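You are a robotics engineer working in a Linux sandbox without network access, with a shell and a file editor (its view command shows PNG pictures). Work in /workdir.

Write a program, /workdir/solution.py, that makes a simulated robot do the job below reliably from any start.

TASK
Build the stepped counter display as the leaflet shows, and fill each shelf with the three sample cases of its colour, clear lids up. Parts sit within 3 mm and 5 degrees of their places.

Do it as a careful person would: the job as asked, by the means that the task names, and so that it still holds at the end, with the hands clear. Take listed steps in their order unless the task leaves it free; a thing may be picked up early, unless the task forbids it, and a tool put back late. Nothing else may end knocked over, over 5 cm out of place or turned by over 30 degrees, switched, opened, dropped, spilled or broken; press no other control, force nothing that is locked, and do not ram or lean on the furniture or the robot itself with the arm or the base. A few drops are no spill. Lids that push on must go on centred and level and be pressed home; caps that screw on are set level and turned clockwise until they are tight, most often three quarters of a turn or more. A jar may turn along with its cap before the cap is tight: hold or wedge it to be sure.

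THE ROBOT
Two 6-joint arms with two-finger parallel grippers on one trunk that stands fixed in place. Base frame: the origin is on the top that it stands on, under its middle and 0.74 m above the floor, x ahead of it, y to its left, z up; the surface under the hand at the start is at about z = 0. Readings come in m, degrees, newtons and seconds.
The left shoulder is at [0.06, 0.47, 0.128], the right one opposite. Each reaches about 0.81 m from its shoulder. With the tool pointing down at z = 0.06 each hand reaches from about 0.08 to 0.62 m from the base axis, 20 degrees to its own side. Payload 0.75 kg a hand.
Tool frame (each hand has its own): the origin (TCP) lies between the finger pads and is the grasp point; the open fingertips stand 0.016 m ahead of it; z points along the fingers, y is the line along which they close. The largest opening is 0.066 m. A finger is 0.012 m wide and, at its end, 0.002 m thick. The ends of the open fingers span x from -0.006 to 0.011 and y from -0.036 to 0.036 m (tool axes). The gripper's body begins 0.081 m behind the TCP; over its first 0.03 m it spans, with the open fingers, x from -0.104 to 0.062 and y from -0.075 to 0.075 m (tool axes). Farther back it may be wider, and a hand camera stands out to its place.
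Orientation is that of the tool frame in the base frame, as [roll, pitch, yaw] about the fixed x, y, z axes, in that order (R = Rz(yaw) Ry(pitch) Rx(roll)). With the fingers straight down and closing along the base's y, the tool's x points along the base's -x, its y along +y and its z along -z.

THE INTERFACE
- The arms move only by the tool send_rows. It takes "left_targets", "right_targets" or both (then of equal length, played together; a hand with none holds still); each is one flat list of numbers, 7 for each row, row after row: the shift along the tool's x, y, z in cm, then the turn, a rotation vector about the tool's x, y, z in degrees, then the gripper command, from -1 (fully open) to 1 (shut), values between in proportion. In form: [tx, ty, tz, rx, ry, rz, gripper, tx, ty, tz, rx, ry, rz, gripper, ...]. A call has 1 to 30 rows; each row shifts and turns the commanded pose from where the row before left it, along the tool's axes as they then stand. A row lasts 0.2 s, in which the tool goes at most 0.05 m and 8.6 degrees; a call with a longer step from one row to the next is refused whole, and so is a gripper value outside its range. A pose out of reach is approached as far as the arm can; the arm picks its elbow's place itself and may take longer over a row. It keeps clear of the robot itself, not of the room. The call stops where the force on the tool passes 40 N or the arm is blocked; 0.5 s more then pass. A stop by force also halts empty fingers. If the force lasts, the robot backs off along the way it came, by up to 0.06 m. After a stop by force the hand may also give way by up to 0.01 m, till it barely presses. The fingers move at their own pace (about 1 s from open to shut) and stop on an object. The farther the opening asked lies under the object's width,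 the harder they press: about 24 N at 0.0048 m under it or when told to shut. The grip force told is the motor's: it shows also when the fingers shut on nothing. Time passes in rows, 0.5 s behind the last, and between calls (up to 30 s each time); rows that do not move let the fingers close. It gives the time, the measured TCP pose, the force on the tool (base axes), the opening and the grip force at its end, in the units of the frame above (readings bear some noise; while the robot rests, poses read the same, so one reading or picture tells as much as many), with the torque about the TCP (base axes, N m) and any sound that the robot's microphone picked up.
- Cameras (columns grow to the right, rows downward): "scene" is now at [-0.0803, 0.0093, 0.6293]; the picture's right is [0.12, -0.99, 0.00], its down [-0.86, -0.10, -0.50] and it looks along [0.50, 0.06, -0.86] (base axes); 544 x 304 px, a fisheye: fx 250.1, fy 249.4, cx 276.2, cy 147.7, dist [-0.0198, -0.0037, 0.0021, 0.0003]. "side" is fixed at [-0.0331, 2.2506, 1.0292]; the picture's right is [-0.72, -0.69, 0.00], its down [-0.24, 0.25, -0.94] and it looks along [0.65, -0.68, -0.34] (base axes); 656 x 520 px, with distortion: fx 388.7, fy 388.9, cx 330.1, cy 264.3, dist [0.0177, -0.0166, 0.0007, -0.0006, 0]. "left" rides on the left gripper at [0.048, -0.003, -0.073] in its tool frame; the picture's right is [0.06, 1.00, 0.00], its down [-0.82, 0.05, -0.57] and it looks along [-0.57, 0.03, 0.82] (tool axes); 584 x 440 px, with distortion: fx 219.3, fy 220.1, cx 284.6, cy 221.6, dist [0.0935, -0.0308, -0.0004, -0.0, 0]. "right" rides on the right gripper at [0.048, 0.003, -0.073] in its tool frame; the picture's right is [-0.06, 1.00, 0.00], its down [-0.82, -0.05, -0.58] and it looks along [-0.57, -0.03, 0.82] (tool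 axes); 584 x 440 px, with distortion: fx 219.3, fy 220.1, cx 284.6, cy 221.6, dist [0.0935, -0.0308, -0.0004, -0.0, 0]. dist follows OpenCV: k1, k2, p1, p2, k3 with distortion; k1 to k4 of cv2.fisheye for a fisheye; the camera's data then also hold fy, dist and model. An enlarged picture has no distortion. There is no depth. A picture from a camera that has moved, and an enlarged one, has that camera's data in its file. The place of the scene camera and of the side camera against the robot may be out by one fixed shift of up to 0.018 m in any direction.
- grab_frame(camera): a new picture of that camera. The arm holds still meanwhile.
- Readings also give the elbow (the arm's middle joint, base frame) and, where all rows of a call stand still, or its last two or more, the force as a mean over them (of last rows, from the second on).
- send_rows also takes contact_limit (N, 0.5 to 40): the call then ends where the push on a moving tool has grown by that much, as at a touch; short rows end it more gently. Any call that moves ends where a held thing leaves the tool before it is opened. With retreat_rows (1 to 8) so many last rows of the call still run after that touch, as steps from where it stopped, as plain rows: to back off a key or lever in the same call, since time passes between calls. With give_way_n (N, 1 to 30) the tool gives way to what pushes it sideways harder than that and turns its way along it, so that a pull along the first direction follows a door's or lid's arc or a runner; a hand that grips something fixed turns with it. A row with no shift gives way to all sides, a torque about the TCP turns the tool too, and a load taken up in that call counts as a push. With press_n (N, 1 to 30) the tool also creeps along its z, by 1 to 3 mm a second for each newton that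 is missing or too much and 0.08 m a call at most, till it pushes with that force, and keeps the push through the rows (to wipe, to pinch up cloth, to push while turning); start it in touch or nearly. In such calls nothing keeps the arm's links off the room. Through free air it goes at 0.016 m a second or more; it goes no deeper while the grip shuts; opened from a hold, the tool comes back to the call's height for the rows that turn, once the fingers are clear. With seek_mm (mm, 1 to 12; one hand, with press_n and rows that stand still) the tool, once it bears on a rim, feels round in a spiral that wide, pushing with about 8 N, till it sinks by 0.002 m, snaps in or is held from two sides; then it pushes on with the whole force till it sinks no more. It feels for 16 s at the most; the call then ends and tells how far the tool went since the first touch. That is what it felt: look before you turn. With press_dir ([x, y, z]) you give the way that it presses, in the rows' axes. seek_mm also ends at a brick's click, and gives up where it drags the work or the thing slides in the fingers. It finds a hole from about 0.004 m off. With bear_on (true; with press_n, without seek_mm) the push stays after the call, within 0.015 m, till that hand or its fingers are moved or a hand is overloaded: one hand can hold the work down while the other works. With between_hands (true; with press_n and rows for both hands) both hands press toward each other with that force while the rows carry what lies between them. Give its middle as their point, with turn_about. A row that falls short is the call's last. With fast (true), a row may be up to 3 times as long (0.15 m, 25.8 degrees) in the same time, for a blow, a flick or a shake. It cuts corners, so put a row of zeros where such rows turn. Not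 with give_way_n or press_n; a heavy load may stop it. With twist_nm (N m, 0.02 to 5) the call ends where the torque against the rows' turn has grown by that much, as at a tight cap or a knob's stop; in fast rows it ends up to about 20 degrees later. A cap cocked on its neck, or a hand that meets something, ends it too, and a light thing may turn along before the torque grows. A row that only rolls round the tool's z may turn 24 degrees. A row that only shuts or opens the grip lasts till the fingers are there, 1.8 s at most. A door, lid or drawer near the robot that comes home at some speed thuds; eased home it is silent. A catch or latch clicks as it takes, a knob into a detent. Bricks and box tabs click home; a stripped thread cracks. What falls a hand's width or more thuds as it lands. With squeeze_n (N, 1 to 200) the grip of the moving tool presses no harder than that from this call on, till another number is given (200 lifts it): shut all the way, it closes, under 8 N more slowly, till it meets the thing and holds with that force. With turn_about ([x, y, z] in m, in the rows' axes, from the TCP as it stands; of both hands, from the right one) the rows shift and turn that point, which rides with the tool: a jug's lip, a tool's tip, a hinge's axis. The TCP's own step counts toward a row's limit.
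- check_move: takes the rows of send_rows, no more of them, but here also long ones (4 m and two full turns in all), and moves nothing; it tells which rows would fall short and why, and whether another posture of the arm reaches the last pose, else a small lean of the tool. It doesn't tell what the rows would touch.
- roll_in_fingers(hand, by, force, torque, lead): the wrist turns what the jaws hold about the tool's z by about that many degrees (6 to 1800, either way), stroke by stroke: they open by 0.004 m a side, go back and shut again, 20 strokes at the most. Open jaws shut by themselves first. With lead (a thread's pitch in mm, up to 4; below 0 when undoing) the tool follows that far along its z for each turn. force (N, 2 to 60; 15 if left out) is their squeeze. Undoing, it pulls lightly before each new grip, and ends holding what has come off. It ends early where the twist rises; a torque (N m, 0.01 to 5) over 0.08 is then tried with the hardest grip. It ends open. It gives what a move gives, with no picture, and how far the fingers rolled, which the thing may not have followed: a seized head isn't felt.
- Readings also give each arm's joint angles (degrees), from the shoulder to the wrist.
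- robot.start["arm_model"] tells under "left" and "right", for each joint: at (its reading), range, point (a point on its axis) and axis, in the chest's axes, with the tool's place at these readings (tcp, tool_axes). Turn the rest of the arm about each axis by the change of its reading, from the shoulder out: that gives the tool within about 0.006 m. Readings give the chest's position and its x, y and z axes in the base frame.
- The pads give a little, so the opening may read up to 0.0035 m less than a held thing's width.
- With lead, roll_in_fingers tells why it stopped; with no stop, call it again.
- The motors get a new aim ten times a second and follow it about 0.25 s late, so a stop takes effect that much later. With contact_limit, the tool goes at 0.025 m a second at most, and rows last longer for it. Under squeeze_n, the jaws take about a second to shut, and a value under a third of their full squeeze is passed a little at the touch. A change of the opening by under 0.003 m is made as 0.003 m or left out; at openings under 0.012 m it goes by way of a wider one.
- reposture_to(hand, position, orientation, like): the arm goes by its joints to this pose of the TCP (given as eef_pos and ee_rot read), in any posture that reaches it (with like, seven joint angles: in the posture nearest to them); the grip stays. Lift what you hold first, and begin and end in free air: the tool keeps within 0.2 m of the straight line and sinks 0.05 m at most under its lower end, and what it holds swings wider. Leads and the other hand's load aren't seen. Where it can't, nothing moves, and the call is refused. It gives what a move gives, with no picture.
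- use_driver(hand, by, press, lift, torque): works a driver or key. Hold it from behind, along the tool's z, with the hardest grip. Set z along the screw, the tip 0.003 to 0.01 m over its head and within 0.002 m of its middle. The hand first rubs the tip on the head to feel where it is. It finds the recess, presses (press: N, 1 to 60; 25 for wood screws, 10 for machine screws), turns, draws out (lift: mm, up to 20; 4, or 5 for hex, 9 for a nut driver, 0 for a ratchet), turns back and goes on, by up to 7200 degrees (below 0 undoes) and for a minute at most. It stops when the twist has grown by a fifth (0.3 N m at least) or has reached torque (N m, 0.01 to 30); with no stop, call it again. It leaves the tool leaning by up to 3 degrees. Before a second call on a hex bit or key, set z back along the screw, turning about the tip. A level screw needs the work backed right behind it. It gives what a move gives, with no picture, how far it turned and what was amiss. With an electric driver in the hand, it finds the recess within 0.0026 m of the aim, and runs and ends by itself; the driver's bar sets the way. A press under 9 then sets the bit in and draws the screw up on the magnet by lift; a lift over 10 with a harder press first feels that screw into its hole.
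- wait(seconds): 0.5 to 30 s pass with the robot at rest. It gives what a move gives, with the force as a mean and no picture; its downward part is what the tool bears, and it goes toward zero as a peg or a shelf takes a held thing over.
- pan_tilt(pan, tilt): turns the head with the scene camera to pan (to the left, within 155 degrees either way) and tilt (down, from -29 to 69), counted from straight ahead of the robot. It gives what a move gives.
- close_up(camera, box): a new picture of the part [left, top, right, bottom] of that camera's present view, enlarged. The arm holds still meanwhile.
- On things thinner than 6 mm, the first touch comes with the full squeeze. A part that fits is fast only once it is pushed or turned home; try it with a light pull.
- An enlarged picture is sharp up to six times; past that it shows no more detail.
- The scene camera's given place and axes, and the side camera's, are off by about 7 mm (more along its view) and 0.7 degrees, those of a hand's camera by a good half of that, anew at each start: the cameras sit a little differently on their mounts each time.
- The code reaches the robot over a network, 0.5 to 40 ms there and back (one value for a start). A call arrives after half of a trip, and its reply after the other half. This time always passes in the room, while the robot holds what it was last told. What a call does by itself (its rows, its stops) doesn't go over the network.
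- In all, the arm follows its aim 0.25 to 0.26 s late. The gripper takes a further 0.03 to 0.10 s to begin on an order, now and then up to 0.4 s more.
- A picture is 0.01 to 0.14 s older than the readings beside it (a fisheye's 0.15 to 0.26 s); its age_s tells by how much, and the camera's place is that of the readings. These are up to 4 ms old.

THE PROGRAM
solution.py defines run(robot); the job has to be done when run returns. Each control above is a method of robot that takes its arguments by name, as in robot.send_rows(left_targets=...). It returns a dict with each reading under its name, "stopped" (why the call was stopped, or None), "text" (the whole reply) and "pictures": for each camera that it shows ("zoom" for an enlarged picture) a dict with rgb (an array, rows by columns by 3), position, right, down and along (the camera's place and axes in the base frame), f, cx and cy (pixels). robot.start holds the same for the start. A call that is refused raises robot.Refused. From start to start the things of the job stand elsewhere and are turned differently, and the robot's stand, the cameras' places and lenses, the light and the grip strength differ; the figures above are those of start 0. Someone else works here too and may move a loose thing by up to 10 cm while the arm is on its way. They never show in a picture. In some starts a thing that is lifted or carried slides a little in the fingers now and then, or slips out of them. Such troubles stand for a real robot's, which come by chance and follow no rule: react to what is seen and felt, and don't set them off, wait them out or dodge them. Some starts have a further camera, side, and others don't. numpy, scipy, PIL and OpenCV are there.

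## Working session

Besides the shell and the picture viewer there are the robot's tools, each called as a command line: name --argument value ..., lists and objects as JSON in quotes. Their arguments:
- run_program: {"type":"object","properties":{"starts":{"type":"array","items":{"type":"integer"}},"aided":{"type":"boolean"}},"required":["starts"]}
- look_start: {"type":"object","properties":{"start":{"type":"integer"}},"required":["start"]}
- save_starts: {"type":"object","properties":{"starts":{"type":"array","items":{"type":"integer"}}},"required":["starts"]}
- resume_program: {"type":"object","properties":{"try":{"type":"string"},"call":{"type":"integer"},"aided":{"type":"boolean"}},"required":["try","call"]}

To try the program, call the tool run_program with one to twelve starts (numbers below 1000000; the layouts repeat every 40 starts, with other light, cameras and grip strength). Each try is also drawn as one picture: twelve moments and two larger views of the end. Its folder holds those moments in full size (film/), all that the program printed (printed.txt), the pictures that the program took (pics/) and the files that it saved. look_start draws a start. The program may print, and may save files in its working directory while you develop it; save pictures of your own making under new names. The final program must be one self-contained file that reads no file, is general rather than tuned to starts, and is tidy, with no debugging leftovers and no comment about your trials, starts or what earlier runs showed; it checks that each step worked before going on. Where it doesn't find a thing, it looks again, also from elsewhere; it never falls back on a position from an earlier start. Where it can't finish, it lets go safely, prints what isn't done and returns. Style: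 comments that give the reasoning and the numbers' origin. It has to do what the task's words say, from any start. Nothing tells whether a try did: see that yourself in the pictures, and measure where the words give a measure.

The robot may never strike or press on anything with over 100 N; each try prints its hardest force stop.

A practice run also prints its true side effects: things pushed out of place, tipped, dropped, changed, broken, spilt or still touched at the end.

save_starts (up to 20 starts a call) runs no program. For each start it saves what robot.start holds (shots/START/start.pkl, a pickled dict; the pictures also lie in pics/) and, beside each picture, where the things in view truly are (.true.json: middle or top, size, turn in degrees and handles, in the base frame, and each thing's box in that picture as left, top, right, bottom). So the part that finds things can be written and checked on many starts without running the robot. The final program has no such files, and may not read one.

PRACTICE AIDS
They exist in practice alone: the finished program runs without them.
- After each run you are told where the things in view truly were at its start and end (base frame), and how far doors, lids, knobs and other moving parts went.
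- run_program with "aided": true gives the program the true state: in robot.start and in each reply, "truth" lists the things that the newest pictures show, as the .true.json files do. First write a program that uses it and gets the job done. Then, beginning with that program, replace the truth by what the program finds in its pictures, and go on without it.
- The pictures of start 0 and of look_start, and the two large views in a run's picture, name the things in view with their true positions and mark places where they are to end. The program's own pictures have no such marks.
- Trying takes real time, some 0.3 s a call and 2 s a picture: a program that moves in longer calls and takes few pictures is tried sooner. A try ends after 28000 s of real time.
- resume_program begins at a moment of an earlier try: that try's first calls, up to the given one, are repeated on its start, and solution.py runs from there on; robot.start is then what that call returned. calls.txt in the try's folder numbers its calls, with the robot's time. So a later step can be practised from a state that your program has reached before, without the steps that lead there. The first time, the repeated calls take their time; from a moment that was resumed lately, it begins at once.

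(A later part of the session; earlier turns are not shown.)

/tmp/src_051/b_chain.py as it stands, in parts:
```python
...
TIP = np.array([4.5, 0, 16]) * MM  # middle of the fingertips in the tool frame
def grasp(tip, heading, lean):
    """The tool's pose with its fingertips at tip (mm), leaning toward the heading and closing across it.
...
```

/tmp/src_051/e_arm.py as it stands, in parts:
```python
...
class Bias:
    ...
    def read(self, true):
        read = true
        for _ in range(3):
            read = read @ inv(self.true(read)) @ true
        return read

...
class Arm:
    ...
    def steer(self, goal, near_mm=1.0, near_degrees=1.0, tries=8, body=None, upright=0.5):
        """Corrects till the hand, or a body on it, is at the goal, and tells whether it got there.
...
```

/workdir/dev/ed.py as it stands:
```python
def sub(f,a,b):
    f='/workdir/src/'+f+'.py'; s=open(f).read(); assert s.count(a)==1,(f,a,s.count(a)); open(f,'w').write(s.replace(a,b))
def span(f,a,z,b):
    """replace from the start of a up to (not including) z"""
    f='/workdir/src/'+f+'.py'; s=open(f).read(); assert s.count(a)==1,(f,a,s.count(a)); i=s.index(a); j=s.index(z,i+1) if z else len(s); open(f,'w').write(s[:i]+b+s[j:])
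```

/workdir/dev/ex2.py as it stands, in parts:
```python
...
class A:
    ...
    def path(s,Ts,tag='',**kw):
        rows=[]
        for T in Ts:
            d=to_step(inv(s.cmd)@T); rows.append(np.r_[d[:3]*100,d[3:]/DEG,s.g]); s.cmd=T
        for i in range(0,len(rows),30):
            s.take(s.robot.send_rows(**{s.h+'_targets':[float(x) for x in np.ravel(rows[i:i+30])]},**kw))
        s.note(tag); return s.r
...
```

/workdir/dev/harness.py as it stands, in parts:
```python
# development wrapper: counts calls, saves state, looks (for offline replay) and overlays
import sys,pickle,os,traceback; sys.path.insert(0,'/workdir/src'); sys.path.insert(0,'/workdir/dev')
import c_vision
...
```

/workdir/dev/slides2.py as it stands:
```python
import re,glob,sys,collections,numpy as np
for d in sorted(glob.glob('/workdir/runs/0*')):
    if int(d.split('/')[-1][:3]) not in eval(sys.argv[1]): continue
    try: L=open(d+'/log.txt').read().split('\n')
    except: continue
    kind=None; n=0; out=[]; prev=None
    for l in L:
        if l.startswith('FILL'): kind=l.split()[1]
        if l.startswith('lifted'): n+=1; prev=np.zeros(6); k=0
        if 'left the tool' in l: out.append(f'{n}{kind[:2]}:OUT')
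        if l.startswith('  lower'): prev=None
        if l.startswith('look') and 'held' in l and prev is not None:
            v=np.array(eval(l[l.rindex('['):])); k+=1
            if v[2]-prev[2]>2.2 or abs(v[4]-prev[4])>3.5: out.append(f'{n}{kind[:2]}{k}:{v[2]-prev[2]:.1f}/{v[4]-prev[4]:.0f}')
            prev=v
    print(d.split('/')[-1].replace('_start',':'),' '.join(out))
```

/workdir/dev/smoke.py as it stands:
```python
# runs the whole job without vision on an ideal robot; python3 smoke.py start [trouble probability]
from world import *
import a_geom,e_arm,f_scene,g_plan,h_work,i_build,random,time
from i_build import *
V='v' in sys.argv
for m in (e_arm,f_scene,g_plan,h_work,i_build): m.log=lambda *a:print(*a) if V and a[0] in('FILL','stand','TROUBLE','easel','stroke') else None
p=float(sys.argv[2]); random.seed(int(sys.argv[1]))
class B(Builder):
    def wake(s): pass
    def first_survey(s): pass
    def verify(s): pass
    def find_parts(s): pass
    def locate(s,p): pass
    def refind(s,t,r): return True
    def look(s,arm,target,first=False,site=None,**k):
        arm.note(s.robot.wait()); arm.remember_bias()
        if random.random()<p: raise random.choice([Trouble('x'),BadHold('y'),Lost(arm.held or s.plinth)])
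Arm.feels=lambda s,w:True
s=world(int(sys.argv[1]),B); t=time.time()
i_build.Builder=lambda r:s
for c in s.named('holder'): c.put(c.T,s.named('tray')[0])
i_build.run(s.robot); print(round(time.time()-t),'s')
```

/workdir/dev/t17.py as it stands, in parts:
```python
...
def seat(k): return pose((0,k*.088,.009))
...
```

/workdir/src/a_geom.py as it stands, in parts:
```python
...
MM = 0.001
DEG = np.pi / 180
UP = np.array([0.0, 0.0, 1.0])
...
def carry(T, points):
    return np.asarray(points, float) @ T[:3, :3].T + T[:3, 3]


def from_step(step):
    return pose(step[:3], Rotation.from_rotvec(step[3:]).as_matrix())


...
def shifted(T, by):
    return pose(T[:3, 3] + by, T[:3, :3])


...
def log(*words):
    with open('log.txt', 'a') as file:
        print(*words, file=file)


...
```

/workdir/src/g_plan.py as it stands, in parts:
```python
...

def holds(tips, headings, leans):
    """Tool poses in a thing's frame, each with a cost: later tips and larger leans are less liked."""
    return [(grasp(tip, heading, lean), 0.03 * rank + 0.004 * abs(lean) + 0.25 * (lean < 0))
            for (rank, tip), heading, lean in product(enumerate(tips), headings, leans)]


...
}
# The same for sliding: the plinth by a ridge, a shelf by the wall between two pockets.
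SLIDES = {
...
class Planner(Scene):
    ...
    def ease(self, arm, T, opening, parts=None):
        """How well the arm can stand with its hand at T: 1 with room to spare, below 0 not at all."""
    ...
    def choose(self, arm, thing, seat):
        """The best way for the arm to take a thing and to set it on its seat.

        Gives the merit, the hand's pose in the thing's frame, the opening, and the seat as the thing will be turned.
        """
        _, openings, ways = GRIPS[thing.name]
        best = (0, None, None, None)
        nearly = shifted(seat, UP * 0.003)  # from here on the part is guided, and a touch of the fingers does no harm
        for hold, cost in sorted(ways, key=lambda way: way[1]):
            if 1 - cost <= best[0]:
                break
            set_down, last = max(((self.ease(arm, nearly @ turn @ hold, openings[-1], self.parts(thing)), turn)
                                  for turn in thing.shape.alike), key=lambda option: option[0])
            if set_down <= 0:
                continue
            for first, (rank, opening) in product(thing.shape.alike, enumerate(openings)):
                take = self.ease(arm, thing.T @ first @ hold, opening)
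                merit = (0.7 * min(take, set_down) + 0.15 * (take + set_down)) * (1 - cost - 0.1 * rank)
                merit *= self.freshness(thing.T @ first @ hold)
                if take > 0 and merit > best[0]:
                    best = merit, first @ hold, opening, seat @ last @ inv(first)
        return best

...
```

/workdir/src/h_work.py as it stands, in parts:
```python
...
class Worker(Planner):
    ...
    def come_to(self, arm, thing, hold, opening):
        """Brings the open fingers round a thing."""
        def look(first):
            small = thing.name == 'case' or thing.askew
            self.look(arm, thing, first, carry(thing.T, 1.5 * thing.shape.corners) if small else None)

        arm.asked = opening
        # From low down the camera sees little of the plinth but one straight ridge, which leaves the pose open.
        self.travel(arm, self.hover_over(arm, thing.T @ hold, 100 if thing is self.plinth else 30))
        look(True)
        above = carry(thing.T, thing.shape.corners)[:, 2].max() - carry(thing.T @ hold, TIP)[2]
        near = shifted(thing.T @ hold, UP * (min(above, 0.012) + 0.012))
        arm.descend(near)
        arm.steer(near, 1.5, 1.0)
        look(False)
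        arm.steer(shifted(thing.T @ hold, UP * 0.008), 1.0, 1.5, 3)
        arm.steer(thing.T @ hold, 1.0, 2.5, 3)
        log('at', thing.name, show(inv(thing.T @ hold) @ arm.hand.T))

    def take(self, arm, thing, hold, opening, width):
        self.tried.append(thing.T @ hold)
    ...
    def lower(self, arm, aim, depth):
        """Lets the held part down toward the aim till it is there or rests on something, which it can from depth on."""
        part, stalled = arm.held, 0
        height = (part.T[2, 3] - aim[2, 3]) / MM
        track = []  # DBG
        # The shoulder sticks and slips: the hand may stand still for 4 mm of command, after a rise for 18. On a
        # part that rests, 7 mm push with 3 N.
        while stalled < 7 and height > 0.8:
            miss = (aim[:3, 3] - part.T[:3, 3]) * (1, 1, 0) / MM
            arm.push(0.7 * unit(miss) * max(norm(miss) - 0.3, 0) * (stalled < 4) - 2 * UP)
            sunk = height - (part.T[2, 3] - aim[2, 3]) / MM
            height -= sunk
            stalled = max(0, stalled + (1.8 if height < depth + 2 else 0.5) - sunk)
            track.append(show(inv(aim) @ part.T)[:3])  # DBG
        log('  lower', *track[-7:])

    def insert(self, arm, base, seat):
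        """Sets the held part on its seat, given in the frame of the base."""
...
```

run_program --starts '[44,51,6,55,57,58,59,80]'

```text
start 44: the program ran to its end; ended at 1093 s after 1009 calls; force stops 0; side effects: none; picture: runs/056_start44/film.png
truly, at the start (base frame, m): display plinth middle [0.559, -0.041, 0.011], turned -7.0 degrees; stepped cheek middle [0.53, 0.137, 0.055], turned 90.0 degrees; stepped cheek middle [0.53, 0.185, 0.055], turned 90.0 degrees; display shelf middle [0.552, -0.333, 0.009], turned 74.0 degrees; sample case middle [0.53, 0.295, 0.013], turned 83.0 degrees; sample case middle [0.605, 0.235, 0.013], turned 83.0 degrees; sample case middle [0.536, 0.225, 0.013], turned 154.0 degrees; display shelf middle [0.481, -0.313, 0.009], turned 74.0 degrees; sample case middle [0.605, 0.355, 0.013], turned 93.0 degrees; sample case middle [0.363, 0.314, 0.009], turned -1.0 degrees; sample case middle [0.363, 0.252, 0.009], turned -86.0 degrees; display shelf middle [0.623, -0.354, 0.009], turned 74.0 degrees; sample case middle [0.43, 0.294, 0.013], turned 101.0 degrees; sample case middle [0.438, 0.373, 0.013], turned -7.0 degrees; sample case middle [0.605, 0.295, 0.013], turned 88.0 degrees; header sign middle [0.421, -0.296, 0.042], turned 74.0 degrees
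truly, at the end (base frame, m): display plinth middle [0.437, -0.043, 0.011], turned -151.0 degrees; stepped cheek middle [0.36, -0.086, 0.06], turned -151.0 degrees; stepped cheek middle [0.514, -0.001, 0.06], turned -151.0 degrees; display shelf middle [0.409, 0.009, 0.038], turned -151.0 degrees; sample case middle [0.456, 0.035, 0.046], turned 119.0 degrees; sample case middle [0.362, -0.018, 0.046], turned 29.0 degrees; sample case middle [0.409, 0.008, 0.046], turned -151.0 degrees; display shelf middle [0.434, -0.037, 0.06], turned -151.0 degrees; sample case middle [0.481, -0.011, 0.068], turned 119.0 degrees; sample case middle [0.434, -0.038, 0.068], turned -61.0 degrees; sample case middle [0.386, -0.064, 0.068], turned 29.0 degrees; display shelf middle [0.459, -0.083, 0.082], turned 29.0 degrees; sample case middle [0.506, -0.057, 0.09], turned 119.0 degrees; sample case middle [0.412, -0.108, 0.09], turned 29.0 degrees; sample case middle [0.459, -0.083, 0.09], turned 119.0 degrees; header sign middle [0.475, -0.111, 0.119], turned -151.0 degrees
Trying again: the right arm stopped: a pose is out of reach
The display is built and filled.

start 51: the program ran to its end; ended at 1065 s after 971 calls; force stops 0; side effects: none; picture: runs/056_start51/film.png
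truly, at the start (base frame, m): display plinth middle [0.502, -0.019, 0.011], turned 81.0 degrees; stepped cheek middle [0.53, 0.187, 0.055], turned 90.0 degrees; stepped cheek middle [0.53, 0.235, 0.055], turned 90.0 degrees; display shelf middle [0.551, -0.315, 0.009], turned 100.0 degrees; sample case middle [0.53, 0.345, 0.013], turned 83.0 degrees; sample case middle [0.605, 0.285, 0.013], turned 83.0 degrees; sample case middle [0.439, 0.368, 0.013], turned -87.0 degrees; display shelf middle [0.478, -0.328, 0.009], turned 100.0 degrees; sample case middle [0.605, 0.405, 0.013], turned 93.0 degrees; sample case middle [0.362, 0.35, 0.009], turned 148.0 degrees; sample case middle [0.456, 0.276, 0.013], turned 119.0 degrees; display shelf middle [0.623, -0.302, 0.009], turned 100.0 degrees; sample case middle [0.361, 0.286, 0.009], turned 72.0 degrees; sample case middle [0.53, 0.405, 0.013], turned 88.0 degrees; sample case middle [0.605, 0.345, 0.013], turned 88.0 degrees; header sign middle [0.417, -0.339, 0.042], turned 100.0 degrees
truly, at the end (base frame, m): display plinth middle [0.487, 0.003, 0.011], turned -140.0 degrees; stepped cheek middle [0.42, -0.054, 0.06], turned -140.0 degrees; stepped cheek middle [0.555, 0.059, 0.06], turned -140.0 degrees; display shelf middle [0.449, 0.048, 0.038], turned 40.0 degrees; sample case middle [0.409, 0.013, 0.046], turned 130.0 degrees; sample case middle [0.45, 0.048, 0.046], turned 130.0 degrees; sample case middle [0.491, 0.083, 0.046], turned -50.0 degrees; display shelf middle [0.483, 0.008, 0.06], turned 40.0 degrees; sample case middle [0.524, 0.042, 0.068], turned 130.0 degrees; sample case middle [0.483, 0.007, 0.068], turned 40.0 degrees; sample case middle [0.441, -0.028, 0.068], turned -140.0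 degrees; display shelf middle [0.516, -0.032, 0.082], turned 40.0 degrees; sample case middle [0.516, -0.032, 0.09], turned -50.0 degrees; sample case middle [0.558, 0.003, 0.09], turned 130.0 degrees; sample case middle [0.475, -0.067, 0.09], turned 130.0 degrees; header sign middle [0.538, -0.056, 0.119], turned 40.0 degrees
Trying again: the right arm stopped: stopped in row 11 (right hand): the held thing left the tool; the commanded pose is now the measured one
The display is built and filled.

start 6: the program ran to its end; ended at 1094 s after 975 calls; force stops 0; side effects: none; picture: runs/056_start6/film.png
truly, at the start (base frame, m): display plinth middle [0.523, -0.034, 0.011], turned -90.0 degrees; stepped cheek middle [0.539, 0.135, 0.055], turned 89.0 degrees; stepped cheek middle [0.54, 0.183, 0.055], turned 89.0 degrees; display shelf middle [0.576, -0.333, 0.009], turned 93.0 degrees; sample case middle [0.542, 0.293, 0.013], turned 82.0 degrees; sample case middle [0.616, 0.232, 0.013], turned 82.0 degrees; sample case middle [0.457, 0.349, 0.013], turned 96.0 degrees; display shelf middle [0.502, -0.338, 0.009], turned 93.0 degrees; sample case middle [0.618, 0.352, 0.013], turned 92.0 degrees; sample case middle [0.466, 0.235, 0.013], turned 92.0 degrees; sample case middle [0.362, 0.289, 0.009], turned -158.0 degrees; display shelf middle [0.65, -0.329, 0.009], turned 93.0 degrees; sample case middle [0.604, 0.295, 0.013], turned 107.0 degrees; sample case middle [0.522, 0.371, 0.013], turned 14.0 degrees; sample case middle [0.525, 0.225, 0.013], turned -127.0 degrees; header sign middle [0.441, -0.341, 0.042], turned 93.0 degrees
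truly, at the end (base frame, m): display plinth middle [0.431, -0.028, 0.011], turned 20.0 degrees; stepped cheek middle [0.514, 0.001, 0.06], turned -160.0 degrees; stepped cheek middle [0.348, -0.058, 0.06], turned -160.0 degrees; display shelf middle [0.411, 0.028, 0.038], turned 20.0 degrees; sample case middle [0.361, 0.01, 0.046], turned 110.0 degrees; sample case middle [0.412, 0.028, 0.046], turned 20.0 degrees; sample case middle [0.463, 0.046, 0.046], turned 110.0 degrees; display shelf middle [0.429, -0.021, 0.06], turned 20.0 degrees; sample case middle [0.481, -0.003, 0.068], turned 110.0 degrees; sample case middle [0.379, -0.039, 0.068], turned 110.0 degrees; sample case middle [0.43, -0.021, 0.068], turned -70.0 degrees; display shelf middle [0.446, -0.07, 0.082], turned 20.0 degrees; sample case middle [0.396, -0.088, 0.09], turned 110.0 degrees; sample case middle [0.498, -0.052, 0.09], turned 20.0 degrees; sample case middle [0.447, -0.07, 0.09], turned 110.0 degrees; header sign middle [0.458, -0.101, 0.119], turned 20.0 degrees
The display is built and filled.

start 55: the program ran to its end; ended at 1048 s after 990 calls; force stops 0; side effects: none; picture: runs/056_start55/film.png
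truly, at the start (base frame, m): display plinth middle [0.513, -0.042, 0.011], turned 73.0 degrees; stepped cheek middle [0.53, 0.137, 0.055], turned 90.0 degrees; stepped cheek middle [0.53, 0.185, 0.055], turned 90.0 degrees; display shelf middle [0.555, -0.342, 0.009], turned 84.0 degrees; sample case middle [0.53, 0.295, 0.013], turned 83.0 degrees; sample case middle [0.605, 0.235, 0.013], turned 83.0 degrees; sample case middle [0.363, 0.249, 0.009], turned 43.0 degrees; display shelf middle [0.481, -0.334, 0.009], turned 84.0 degrees; sample case middle [0.36, 0.315, 0.009], turned 157.0 degrees; sample case middle [0.455, 0.235, 0.013], turned 93.0 degrees; sample case middle [0.53, 0.235, 0.013], turned 98.0 degrees; display shelf middle [0.629, -0.35, 0.009], turned 84.0 degrees; sample case middle [0.455, 0.295, 0.013], turned 98.0 degrees; sample case middle [0.538, 0.376, 0.013], turned -2.0 degrees; sample case middle [0.605, 0.295, 0.013], turned 88.0 degrees; header sign middle [0.42, -0.327, 0.042], turned 84.0 degrees
truly, at the end (base frame, m): display plinth middle [0.449, -0.035, 0.011], turned -139.0 degrees; stepped cheek middle [0.383, -0.093, 0.06], turned -139.0 degrees; stepped cheek middle [0.516, 0.023, 0.06], turned -139.0 degrees; display shelf middle [0.41, 0.009, 0.038], turned 41.0 degrees; sample case middle [0.37, -0.027, 0.046], turned 131.0 degrees; sample case middle [0.451, 0.044, 0.046], turned 41.0 degrees; sample case middle [0.41, 0.009, 0.046], turned -48.0 degrees; display shelf middle [0.444, -0.03, 0.06], turned -139.0 degrees; sample case middle [0.444, -0.03, 0.068], turned 42.0 degrees; sample case middle [0.485, 0.005, 0.068], turned -139.0 degrees; sample case middle [0.404, -0.066, 0.068], turned 131.0 degrees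; display shelf middle [0.479, -0.068, 0.082], turned 41.0 degrees; sample case middle [0.52, -0.033, 0.09], turned 131.0 degrees; sample case middle [0.438, -0.104, 0.09], turned 41.0 degrees; sample case middle [0.479, -0.069, 0.09], turned 132.0 degrees; header sign middle [0.5, -0.093, 0.119], turned -139.0 degrees
The display is built and filled.

start 57: the program ran to its end; ended at 1128 s after 1079 calls; force stops 0; side effects: none; picture: runs/056_start57/film.png
truly, at the start (base frame, m): display plinth middle [0.544, -0.079, 0.011], turned 148.0 degrees; stepped cheek middle [0.53, 0.137, 0.055], turned 90.0 degrees; stepped cheek middle [0.53, 0.185, 0.055], turned 90.0 degrees; display shelf middle [0.552, -0.372, 0.009], turned 82.0 degrees; sample case middle [0.53, 0.295, 0.013], turned 83.0 degrees; sample case middle [0.605, 0.235, 0.013], turned 83.0 degrees; sample case middle [0.476, 0.374, 0.013], turned 106.0 degrees; display shelf middle [0.479, -0.362, 0.009], turned 82.0 degrees; sample case middle [0.61, 0.377, 0.013], turned -76.0 degrees; sample case middle [0.455, 0.235, 0.013], turned 93.0 degrees; sample case middle [0.428, 0.297, 0.013], turned -21.0 degrees; display shelf middle [0.626, -0.382, 0.009], turned 82.0 degrees; sample case middle [0.364, 0.257, 0.009], turned 131.0 degrees; sample case middle [0.53, 0.355, 0.013], turned 88.0 degrees; sample case middle [0.605, 0.295, 0.013], turned 88.0 degrees; header sign middle [0.418, -0.353, 0.042], turned 82.0 degrees
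truly, at the end (base frame, m): display plinth middle [0.436, -0.037, 0.011], turned 30.0 degrees; stepped cheek middle [0.36, -0.08, 0.06], turned -150.0 degrees; stepped cheek middle [0.513, 0.007, 0.06], turned -150.0 degrees; display shelf middle [0.407, 0.015, 0.038], turned -150.0 degrees; sample case middle [0.36, -0.012, 0.046], turned 120.0 degrees; sample case middle [0.407, 0.014, 0.046], turned 30.0 degrees; sample case middle [0.454, 0.041, 0.046], turned 120.0 degrees; display shelf middle [0.432, -0.03, 0.06], turned 30.0 degrees; sample case middle [0.386, -0.057, 0.068], turned -60.0 degrees; sample case middle [0.433, -0.031, 0.068], turned 120.0 degrees; sample case middle [0.48, -0.004, 0.068], turned 30.0 degrees; display shelf middle [0.458, -0.074, 0.082], turned -150.0 degrees; sample case middle [0.458, -0.074, 0.09], turned 30.0 degrees; sample case middle [0.506, -0.048, 0.09], turned 120.0 degrees; sample case middle [0.412, -0.101, 0.09], turned 120.0 degrees; header sign middle [0.474, -0.103, 0.119], turned -150.0 degrees
Trying again: the plinth is not where it was
The display is built and filled.

start 58: the program ran to its end; ended at 1255 s after 1123 calls; force stops 0; side effects: none; picture: runs/056_start58/film.png
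truly, at the start (base frame, m): display plinth middle [0.51, -0.041, 0.011], turned 159.0 degrees; stepped cheek middle [0.53, 0.137, 0.055], turned 90.0 degrees; stepped cheek middle [0.53, 0.185, 0.055], turned 90.0 degrees; display shelf middle [0.57, -0.35, 0.009], turned 76.0 degrees; sample case middle [0.543, 0.272, 0.013], turned 140.0 degrees; sample case middle [0.605, 0.235, 0.013], turned 83.0 degrees; sample case middle [0.474, 0.349, 0.013], turned 34.0 degrees; display shelf middle [0.498, -0.331, 0.009], turned 76.0 degrees; sample case middle [0.605, 0.355, 0.013], turned 93.0 degrees; sample case middle [0.42, 0.221, 0.013], turned 177.0 degrees; sample case middle [0.367, 0.353, 0.009], turned 67.0 degrees; display shelf middle [0.641, -0.368, 0.009], turned 76.0 degrees; sample case middle [0.414, 0.293, 0.013], turned 83.0 degrees; sample case middle [0.53, 0.355, 0.013], turned 88.0 degrees; sample case middle [0.605, 0.295, 0.013], turned 88.0 degrees; header sign middle [0.438, -0.316, 0.042], turned 76.0 degrees
truly, at the end (base frame, m): display plinth middle [0.454, -0.033, 0.011], turned 43.0 degrees; stepped cheek middle [0.519, 0.027, 0.06], turned -137.0 degrees; stepped cheek middle [0.39, -0.094, 0.06], turned -137.0 degrees; display shelf middle [0.414, 0.01, 0.038], turned -137.0 degrees; sample case middle [0.414, 0.01, 0.046], turned -137.0 degrees; sample case middle [0.375, -0.027, 0.046], turned 43.0 degrees; sample case middle [0.454, 0.046, 0.046], turned 133.0 degrees; display shelf middle [0.449, -0.028, 0.06], turned -137.0 degrees; sample case middle [0.488, 0.009, 0.068], turned 133.0 degrees; sample case middle [0.41, -0.066, 0.068], turned 133.0 degrees; sample case middle [0.449, -0.029, 0.068], turned 43.0 degrees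; display shelf middle [0.485, -0.066, 0.082], turned 43.0 degrees; sample case middle [0.486, -0.065, 0.09], turned 133.0 degrees; sample case middle [0.446, -0.103, 0.09], turned 134.0 degrees; sample case middle [0.524, -0.029, 0.09], turned 133.0 degrees; header sign middle [0.507, -0.09, 0.119], turned -137.0 degrees
Trying again: the case is not where it was
The display is built and filled.

start 59: the program ran to its end; ended at 1119 s after 977 calls; force stops 0; side effects: none; picture: runs/056_start59/film.png
truly, at the start (base frame, m): display plinth middle [0.5, -0.035, 0.011], turned 90.0 degrees; stepped cheek middle [0.543, 0.129, 0.055], turned 91.0 degrees; stepped cheek middle [0.542, 0.177, 0.055], turned 91.0 degrees; display shelf middle [0.566, -0.286, 0.009], turned 86.0 degrees; sample case middle [0.361, 0.23, 0.009], turned -145.0 degrees; sample case middle [0.616, 0.229, 0.013], turned 84.0 degrees; sample case middle [0.446, 0.311, 0.013], turned 14.0 degrees; display shelf middle [0.492, -0.281, 0.009], turned 86.0 degrees; sample case middle [0.613, 0.349, 0.013], turned 94.0 degrees; sample case middle [0.466, 0.225, 0.013], turned 94.0 degrees; sample case middle [0.541, 0.227, 0.013], turned 99.0 degrees; display shelf middle [0.64, -0.292, 0.009], turned 86.0 degrees; sample case middle [0.368, 0.334, 0.009], turned -9.0 degrees; sample case middle [0.538, 0.347, 0.013], turned 89.0 degrees; sample case middle [0.615, 0.289, 0.013], turned 89.0 degrees; header sign middle [0.431, -0.276, 0.042], turned 86.0 degrees
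truly, at the end (base frame, m): display plinth middle [0.419, -0.028, 0.011], turned -119.0 degrees; stepped cheek middle [0.377, -0.105, 0.06], turned -119.0 degrees; stepped cheek middle [0.461, 0.049, 0.06], turned -119.0 degrees; display shelf middle [0.367, 0.001, 0.038], turned -119.0 degrees; sample case middle [0.342, -0.047, 0.046], turned -29.0 degrees; sample case middle [0.367, 0.0, 0.046], turned 61.0 degrees; sample case middle [0.394, 0.048, 0.046], turned 61.0 degrees; display shelf middle [0.413, -0.024, 0.06], turned 61.0 degrees; sample case middle [0.387, -0.072, 0.068], turned 151.0 degrees; sample case middle [0.413, -0.025, 0.068], turned -119.0 degrees; sample case middle [0.439, 0.023, 0.068], turned 151.0 degrees; display shelf middle [0.458, -0.05, 0.082], turned -119.0 degrees; sample case middle [0.485, -0.002, 0.09], turned 61.0 degrees; sample case middle [0.432, -0.097, 0.09], turned 151.0 degrees; sample case middle [0.459, -0.05, 0.09], turned 61.0 degrees; header sign middle [0.487, -0.065, 0.119], turned -119.0 degrees
Trying again: the case is not where it was
The display is built and filled.

start 80: the program ran to its end; ended at 1151 s after 1065 calls; force stops 0; side effects: none; picture: runs/056_start80/film.png
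truly, at the start (base frame, m): display plinth middle [0.52, 0.017, 0.011], turned 100.0 degrees; stepped cheek middle [0.53, 0.187, 0.055], turned 90.0 degrees; stepped cheek middle [0.53, 0.235, 0.055], turned 90.0 degrees; display shelf middle [0.562, -0.266, 0.009], turned 102.0 degrees; sample case middle [0.53, 0.345, 0.013], turned 83.0 degrees; sample case middle [0.605, 0.285, 0.013], turned 83.0 degrees; sample case middle [0.364, 0.391, 0.009], turned 147.0 degrees; display shelf middle [0.49, -0.282, 0.009], turned 102.0 degrees; sample case middle [0.605, 0.405, 0.013], turned 93.0 degrees; sample case middle [0.427, 0.28, 0.013], turned -6.0 degrees; sample case middle [0.53, 0.285, 0.013], turned 98.0 degrees; display shelf middle [0.635, -0.251, 0.009], turned 102.0 degrees; sample case middle [0.469, 0.39, 0.013], turned 44.0 degrees; sample case middle [0.552, 0.422, 0.013], turned 163.0 degrees; sample case middle [0.605, 0.345, 0.013], turned 88.0 degrees; header sign middle [0.429, -0.294, 0.042], turned 102.0 degrees
truly, at the end (base frame, m): display plinth middle [0.453, 0.015, 0.011], turned -149.0 degrees; stepped cheek middle [0.528, 0.061, 0.06], turned -149.0 degrees; stepped cheek middle [0.378, -0.031, 0.06], turned -149.0 degrees; display shelf middle [0.422, 0.066, 0.038], turned 31.0 degrees; sample case middle [0.468, 0.093, 0.046], turned 121.0 degrees; sample case middle [0.422, 0.066, 0.046], turned 32.0 degrees; sample case middle [0.376, 0.037, 0.046], turned 121.0 degrees; display shelf middle [0.449, 0.021, 0.06], turned -149.0 degrees; sample case middle [0.403, -0.007, 0.068], turned 32.0 degrees; sample case middle [0.495, 0.049, 0.068], turned 32.0 degrees; sample case middle [0.45, 0.021, 0.068], turned 121.0 degrees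; display shelf middle [0.476, -0.023, 0.082], turned -149.0 degrees; sample case middle [0.431, -0.052, 0.09], turned 121.0 degrees; sample case middle [0.523, 0.005, 0.09], turned -149.0 degrees; sample case middle [0.477, -0.023, 0.09], turned 121.0 degrees; header sign middle [0.493, -0.051, 0.119], turned 31.0 degrees
Trying again: the right arm stopped: stopped in row 6 (right hand): the held thing left the tool; the commanded pose is now the measured one
The display is built and filled.
```

```bash
cd /workdir/dev; python3 slides2.py "[56]"; for s in 51 80 44 57; do echo == $s; ./tr 56:$s 4 3 170; ./lg 56:$s "fallen" 120; done
```

```text
056:44 7ca1:4.1/2 15he1:5.7/-1 15he2:2.6/-1
056:51 5sh:OUT 14ca1:3.7/2
056:55 6ca1:4.1/1 8ca1:2.7/2 15he1:7.9/-2
056:57 15he1:4.4/-0
056:58 2ch1:3.8/4 4sh1:1.3/5 6ca1:4.1/1 16he1:6.9/-0
056:59 15he1:4.6/-1
056:6 5sh1:6.4/0 10ca1:5.2/3
056:80 1ch1:5.9/7 2ch2:3.0/3 4sh:OUT 10ca1:2.4/1
== 51
[34] look right shelf q0.89 all0.87 [[100 100]]  by [-0.2 0.2 -0.1 0.2 0.0 -0.1] 
at shelf [0.2 -1.0 -0.3 -0.3 -0.1 -0.3]
opening 47.5
lifted 47.5 [617.8 -305.9 36.0 -0.1 0.5 10.9]
TROUBLE the right arm stopped: stopped in row 11 (right hand): the held thing left the tool; the commanded pose is now the measured one
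fallen shelf 0.8 [5.2 -35.0 5.7 -2.4 -1.3 -3.3] [593.3 -346.3 8.3 -2.5 -0.4 7.4]
== 80
[30] look right shelf q0.85 all0.87 [[103 103]]  by [0.3 0.4 0.1 0.1 0.1 0.0] 
at shelf [0.6 -0.5 0.0 0.1 -0.0 -0.3]
opening 47.4
lifted 47.4 [491.3 -275.6 38.6 -0.3 -0.3 12.0]
TROUBLE the right arm stopped: stopped in row 6 (right hand): the held thing left the tool; the commanded pose is now the measured one
fallen shelf 0.84 [-0.8 -15.7 4.4 -1.6 1.5 -1.0] [495.6 -293.0 8.0 -2.4 0.9 10.9]
== 44
PLACED shelf teal [ 0.2  0.5 -0.1] 0.2
STATE 7 call 408
FILL shelf yellow [-44.0 0.0 77.0] right 0.68 [617.3 -343.2 4.0 -0.0 0.0 164.1] [0.0 -10.5 19.5 -127.3 127.3 0.0]
[37] look right shelf q0.82 all0.85 [[-5 17] [27 98]]  by [8.1 -23.5 0.1 0.1 0.3 -5.2] 
TROUBLE the right arm stopped: a pose is out of reach
== 57
stand 0.42 [440.0 -30.0 0.0 0.0 0.0 -60.0] 61.52455011973154
stroke right [1.1 88.0 30.1 0.0 168.0 0.0] 8 8
[3] look right plinth q0.80 all0.78 [[127 127]]  by [-2.5 -0.6 -2.1 -0.4 -0.0 -0.2] 
[4] look right plinth q0.15 all0.31 [[12 16] [16 16] [14 14] [-10 -10]]  by [0.2 -1.8 1.2 -0.4 -0.3 -0.5] 
TROUBLE the plinth is not where it was
```

```bash
cd /workdir/dev; cat > slides3.py <<'E'
import re,glob,sys,collections,numpy as np
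sys.path.insert(0,'/workdir/src')
from b_chain import *
rows=[]
for d in sorted(glob.glob('/workdir/runs/0*')):
    if int(d.split('/')[-1][:3]) not in eval(sys.argv[1]): continue
    try: L=open(d+'/log.txt').read().split('\n')
    except: continue
    kind=None; cur=None
    for l in L:
        if l.startswith('FILL'):
            kind=l.split()[1]
            if kind=='shelf' and l.endswith(']'):
                v=np.array(eval(l[l.rindex('['):]))*np.r_[[MM]*3,[DEG]*3]; H=from_step(v); tip=carry(H,TIP)/MM; lean=np.degrees(np.arcsin(H[2,0])); 
        if l.startswith('at shelf'): at=eval(l[l.rindex('['):])
        if l.startswith('lifted') and kind=='shelf': cur=[round(abs(tip[1])),round(-lean),at[2],None]; rows.append(cur)
        if cur and 'left the tool' in l: cur[3]='OUT'; cur=None
        if cur and l.startswith('look') and 'held' in l:
            v=eval(l[l.rindex('['):]); cur[3]=(v[2],v[4]); cur=None
g=collections.defaultdict(list)
for y,lean,dz,r in rows: g[y,abs(lean)].append((dz,r))
for k in sorted(g): print(k,len(g[k]),[(dz,r) for dz,r in g[k] if r=='OUT' or r and (abs(r[0])>2 or abs(r[1])>2)],'| calm dz',np.round(np.percentile([dz for dz,r in g[k]],[0,50,100]),1))
E
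python3 slides3.py "[40,41,44,45,48,55,56]"
```

```text
(0, 0) 7 [(2.4, (6.4, 0.3))] | calm dz [-1.2  0.3  2.4]
(0, 5) 1 [] | calm dz [0.4 0.4 0.4]
(0, 20) 1 [] | calm dz [-0.4 -0.4 -0.4]
(15, 0) 13 [(1.2, (2.6, 4.2))] | calm dz [-0.8  0.1  4. ]
(15, 10) 1 [] | calm dz [0.2 0.2 0.2]
(15, 15) 1 [] | calm dz [-0.7 -0.7 -0.7]
(30, 0) 15 [(2.0, (0.7, 2.7))] | calm dz [-0.8  0.2  2.7]
(30, 5) 38 [(-0.1, (0.8, 2.6)), (-3.1, (0.5, 2.2)), (-0.6, 'OUT'), (1.6, (1.1, 3.9))] | calm dz [-3.1 -0.1  2.7]
(30, 10) 48 [(-0.7, (2.5, -1.1)), (0.5, (0.3, 2.2)), (-0.2, 'OUT'), (-1.0, (0.4, 2.4)), (1.4, (0.9, 4.1)), (2.0, (1.3, 5.3)), (-0.1, (1.0, 4.5)), (0.2, (1.0, 4.3)), (-0.3, 'OUT'), (0.6, (0.6, 2.2)), (-1.5, (1.3, 5.1)), (0.0, 'OUT')] | calm dz [-4.3 -0.1  2.4]
(30, 15) 24 [(-4.8, (1.2, 4.7)), (1.7, (1.3, 4.8)), (1.6, (-0.7, 5.9))] | calm dz [-4.8 -0.4  2.6]
(30, 20) 4 [] | calm dz [-1.4 -0.2  1.1]
```

```bash
cd /workdir/dev; PYTHONPATH=. python3 - <<'E'
from ed import *
span('g_plan','def holds(','# The same for sliding','''def holds(tips, headings, leans, dip=0, extra=0.03):
    """Tool poses in a thing's frame, each with a cost: later tips and larger leans are less liked.

    dip: 5 where the given heights are those of the lower corner of a leaning fingertip, which is 10 mm wide.
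    """
    return [(grasp(tip + UP * dip * abs(np.sin(lean * DEG)), heading, lean), extra * rank + 0.004 * abs(lean) + 0.25 * (lean < 0))
            for (rank, tip), heading, lean in product(enumerate(tips), headings, leans)]


# For each part: its width between the fingers, the openings to come in with, and the ways to hold it.
# The fingers close across faces that stay free when it is seated, near its centre of mass, and so low that it
# can slide a little and stay in them: a shelf just above the tray, a case just above a pocket's rim (5.9 mm) or,
# where that is in the way, above a tray's.
GRIPS = {
    'cheek': (6, (26,), holds([(-25, 0, 42), (-40, 0, 48), (-10, 0, 34)], (0, 180), (0, 8, 16, 24, 32))),
    'shelf': (48, (62, 57), holds([(0, 0, 0.5), (0, -15, 0.5), (0, -30, 0.5)], (90,), range(-20, 26, 5), 5)),
    'case': (35, (52, 45), holds([(0, 0, 7.5), (0, 0, 11)], (180,), range(0, 46, 5), 5, 0.35)),
    'header': (4, (24,), holds([(0, y, 52) for y in (0, -20, -40)], (90,), range(0, 46, 5))),
}
''')
sub('g_plan','''        nearly = shifted(seat, UP * 0.003)  # from here on the part is guided, and a touch of the fingers does no harm
''','''        # The fingers may touch the tray round a shelf, and anything on the last 3 mm down to a seat.
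        stand, nearly = shifted(thing.T, UP * 0.003 * (thing.name == 'shelf')), shifted(seat, UP * 0.003)
''')
sub('g_plan',"take = self.ease(arm, thing.T @ first @ hold, opening)","take = self.ease(arm, stand @ first @ hold, opening)")
sub('h_work','''        arm.steer(thing.T @ hold, 1.0, 2.5, 3)
''','''        arm.steer(thing.T @ hold, 1.0, 2.5, 3)
        if thing.name == 'shelf':  # it is so thin that each millimetre of the hold counts
            self.lower(arm, thing.T @ hold, 2)
''')
sub('h_work','''        """Lets the held part down toward the aim till it is there or rests on something, which it can from depth on."""
        part, stalled = arm.held, 0
''','''        """Lowers the held part, or the empty hand, till it is at the aim or rests on something, which it can from depth on."""
        part, stalled = arm.held or arm.hand, 0
''')
E
cat > smk.sh <<'E'
for s in $*; do python3 smoke.py $s 0 v | grep -E "FILL shelf|built|Not|TROU" | awk '{print $3,$8,$(NF-4),$(NF-2)$(NF-1)$NF}' | tr '\n' ';'; echo; done
E
sh smk.sh 6 13 14 3 9
```

```text
pink 0.67 0.2, -119.3,119.3,15.7];teal 0.55 3.1, -124.7,124.7,5.4];yellow 0 4.0, 0.0,3.0]False;yellow 0.72 4.5, -127.3,127.3,0.0];is  display builtandfilled.;
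pink 0.65 -1.2, -116.4,116.4,20.5];teal 0.59 -1.2, -116.4,116.4,20.5];yellow 0.56 -32.7, -113.4,113.4,25.1];is  display builtandfilled.;
pink 0.62 -16.2, -116.4,116.4,20.5];teal 0.6 0.2, -119.3,119.3,15.7];yellow 0.58 0.2, -119.3,119.3,15.7];yellow 0.72 4.5, -127.3,127.3,0.0];is  display builtandfilled.;
pink 0.6 -16.2, -116.4,116.4,20.5];teal 0.59 -1.2, -116.4,116.4,20.5];yellow 0.66 -1.2, -116.4,116.4,20.5];is  display builtandfilled.;
pink 0.61 -2.7, -113.4,113.4,25.1];teal 0.6 0.2, -119.3,119.3,15.7];yellow 0.67 0.2, -119.3,119.3,15.7];is  display builtandfilled.;
```

```bash
cd /workdir/dev; PYTHONPATH=. python3 - <<'E'
from ed import *
sub('g_plan',"range(-20, 26, 5), 5)","range(-30, 36, 5), 5)")
E
sh smk.sh 6 13 14; cat > ok.py <<'E'
# per start: troubles, retried insertions, worst placed figures
import glob,sys,re
for d in sorted(glob.glob(f'/workdir/runs/{int(sys.argv[1]):03d}_*')):
    L=open(d+'/log.txt').read().split('\n'); kind=None; n={}; seen=0; out=[]
    for l in L:
        if l.startswith('FILL'): kind=' '.join(l.split()[1:3]); seen=0
        if l.startswith('  lower'): seen+=1
        if l.startswith('PLACED') and seen>(2 if kind[:2] in('ch','sh') else 1): out.append(f'{kind} x{seen}')
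        if l.startswith('TROUBLE'): out.append(f'[{kind}: {l[8:48]}]')
    print(d.split('_')[-1],out)
E
python3 ok.py 56; python3 ok.py 55
```

```text
pink 0.67 0.2, -119.3,119.3,15.7];teal 0.55 3.1, -124.7,124.7,5.4];yellow 0.23 -5.5, -107.3,107.3,33.8];yellow 0.72 4.5, -127.3,127.3,0.0];is  display builtandfilled.;
pink 0.65 -1.2, -116.4,116.4,20.5];teal 0.59 -1.2, -116.4,116.4,20.5];yellow 0.56 -32.7, -113.4,113.4,25.1];is  display builtandfilled.;
pink 0.62 -16.2, -116.4,116.4,20.5];teal 0.6 0.2, -119.3,119.3,15.7];yellow 0.58 0.2, -119.3,119.3,15.7];yellow 0.72 4.5, -127.3,127.3,0.0];is  display builtandfilled.;
start44 ['shelf pink x3', '[shelf yellow: the right arm stopped: a pose is out of ]']
start51 ['[shelf yellow: the right arm stopped: stopped in row 11]']
start55 ['cheek wood x4']
start57 ['[None: the plinth is not where it was]', 'shelf pink x3', 'case yellow x2']
start58 ['cheek wood x4', '[case pink: the case is not where it was]', 'case pink x2']
start59 ['[case teal: the case is not where it was]']
start6 []
start80 ['cheek wood x4', '[shelf teal: the right arm stopped: stopped in row 6 ]', 'case teal x2', 'header blue x2']
start44 ['[case pink: the case has turned too far in the finge]', '[case pink: the left arm stopped: stopped in row 1 (]', 'case yellow x2']
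start45 ['case teal x2']
start46 []
start47 ['cheek wood x4', 'case pink x2']
start48 ['[case pink: the case is not where it was]', 'case yellow x2']
start49 ['[header blue: the header is not where it was]']
start50 ['[shelf pink: the shelf is not where it was]', '[header blue: the right arm stopped: a pose is out of ]', 'header blue x2']
start51 ['[case pink: the left arm stopped: stopped in row 11 ]']
start52 ['cheek wood x10']
start53 []
start54 ['cheek wood x4']
start56 []
```

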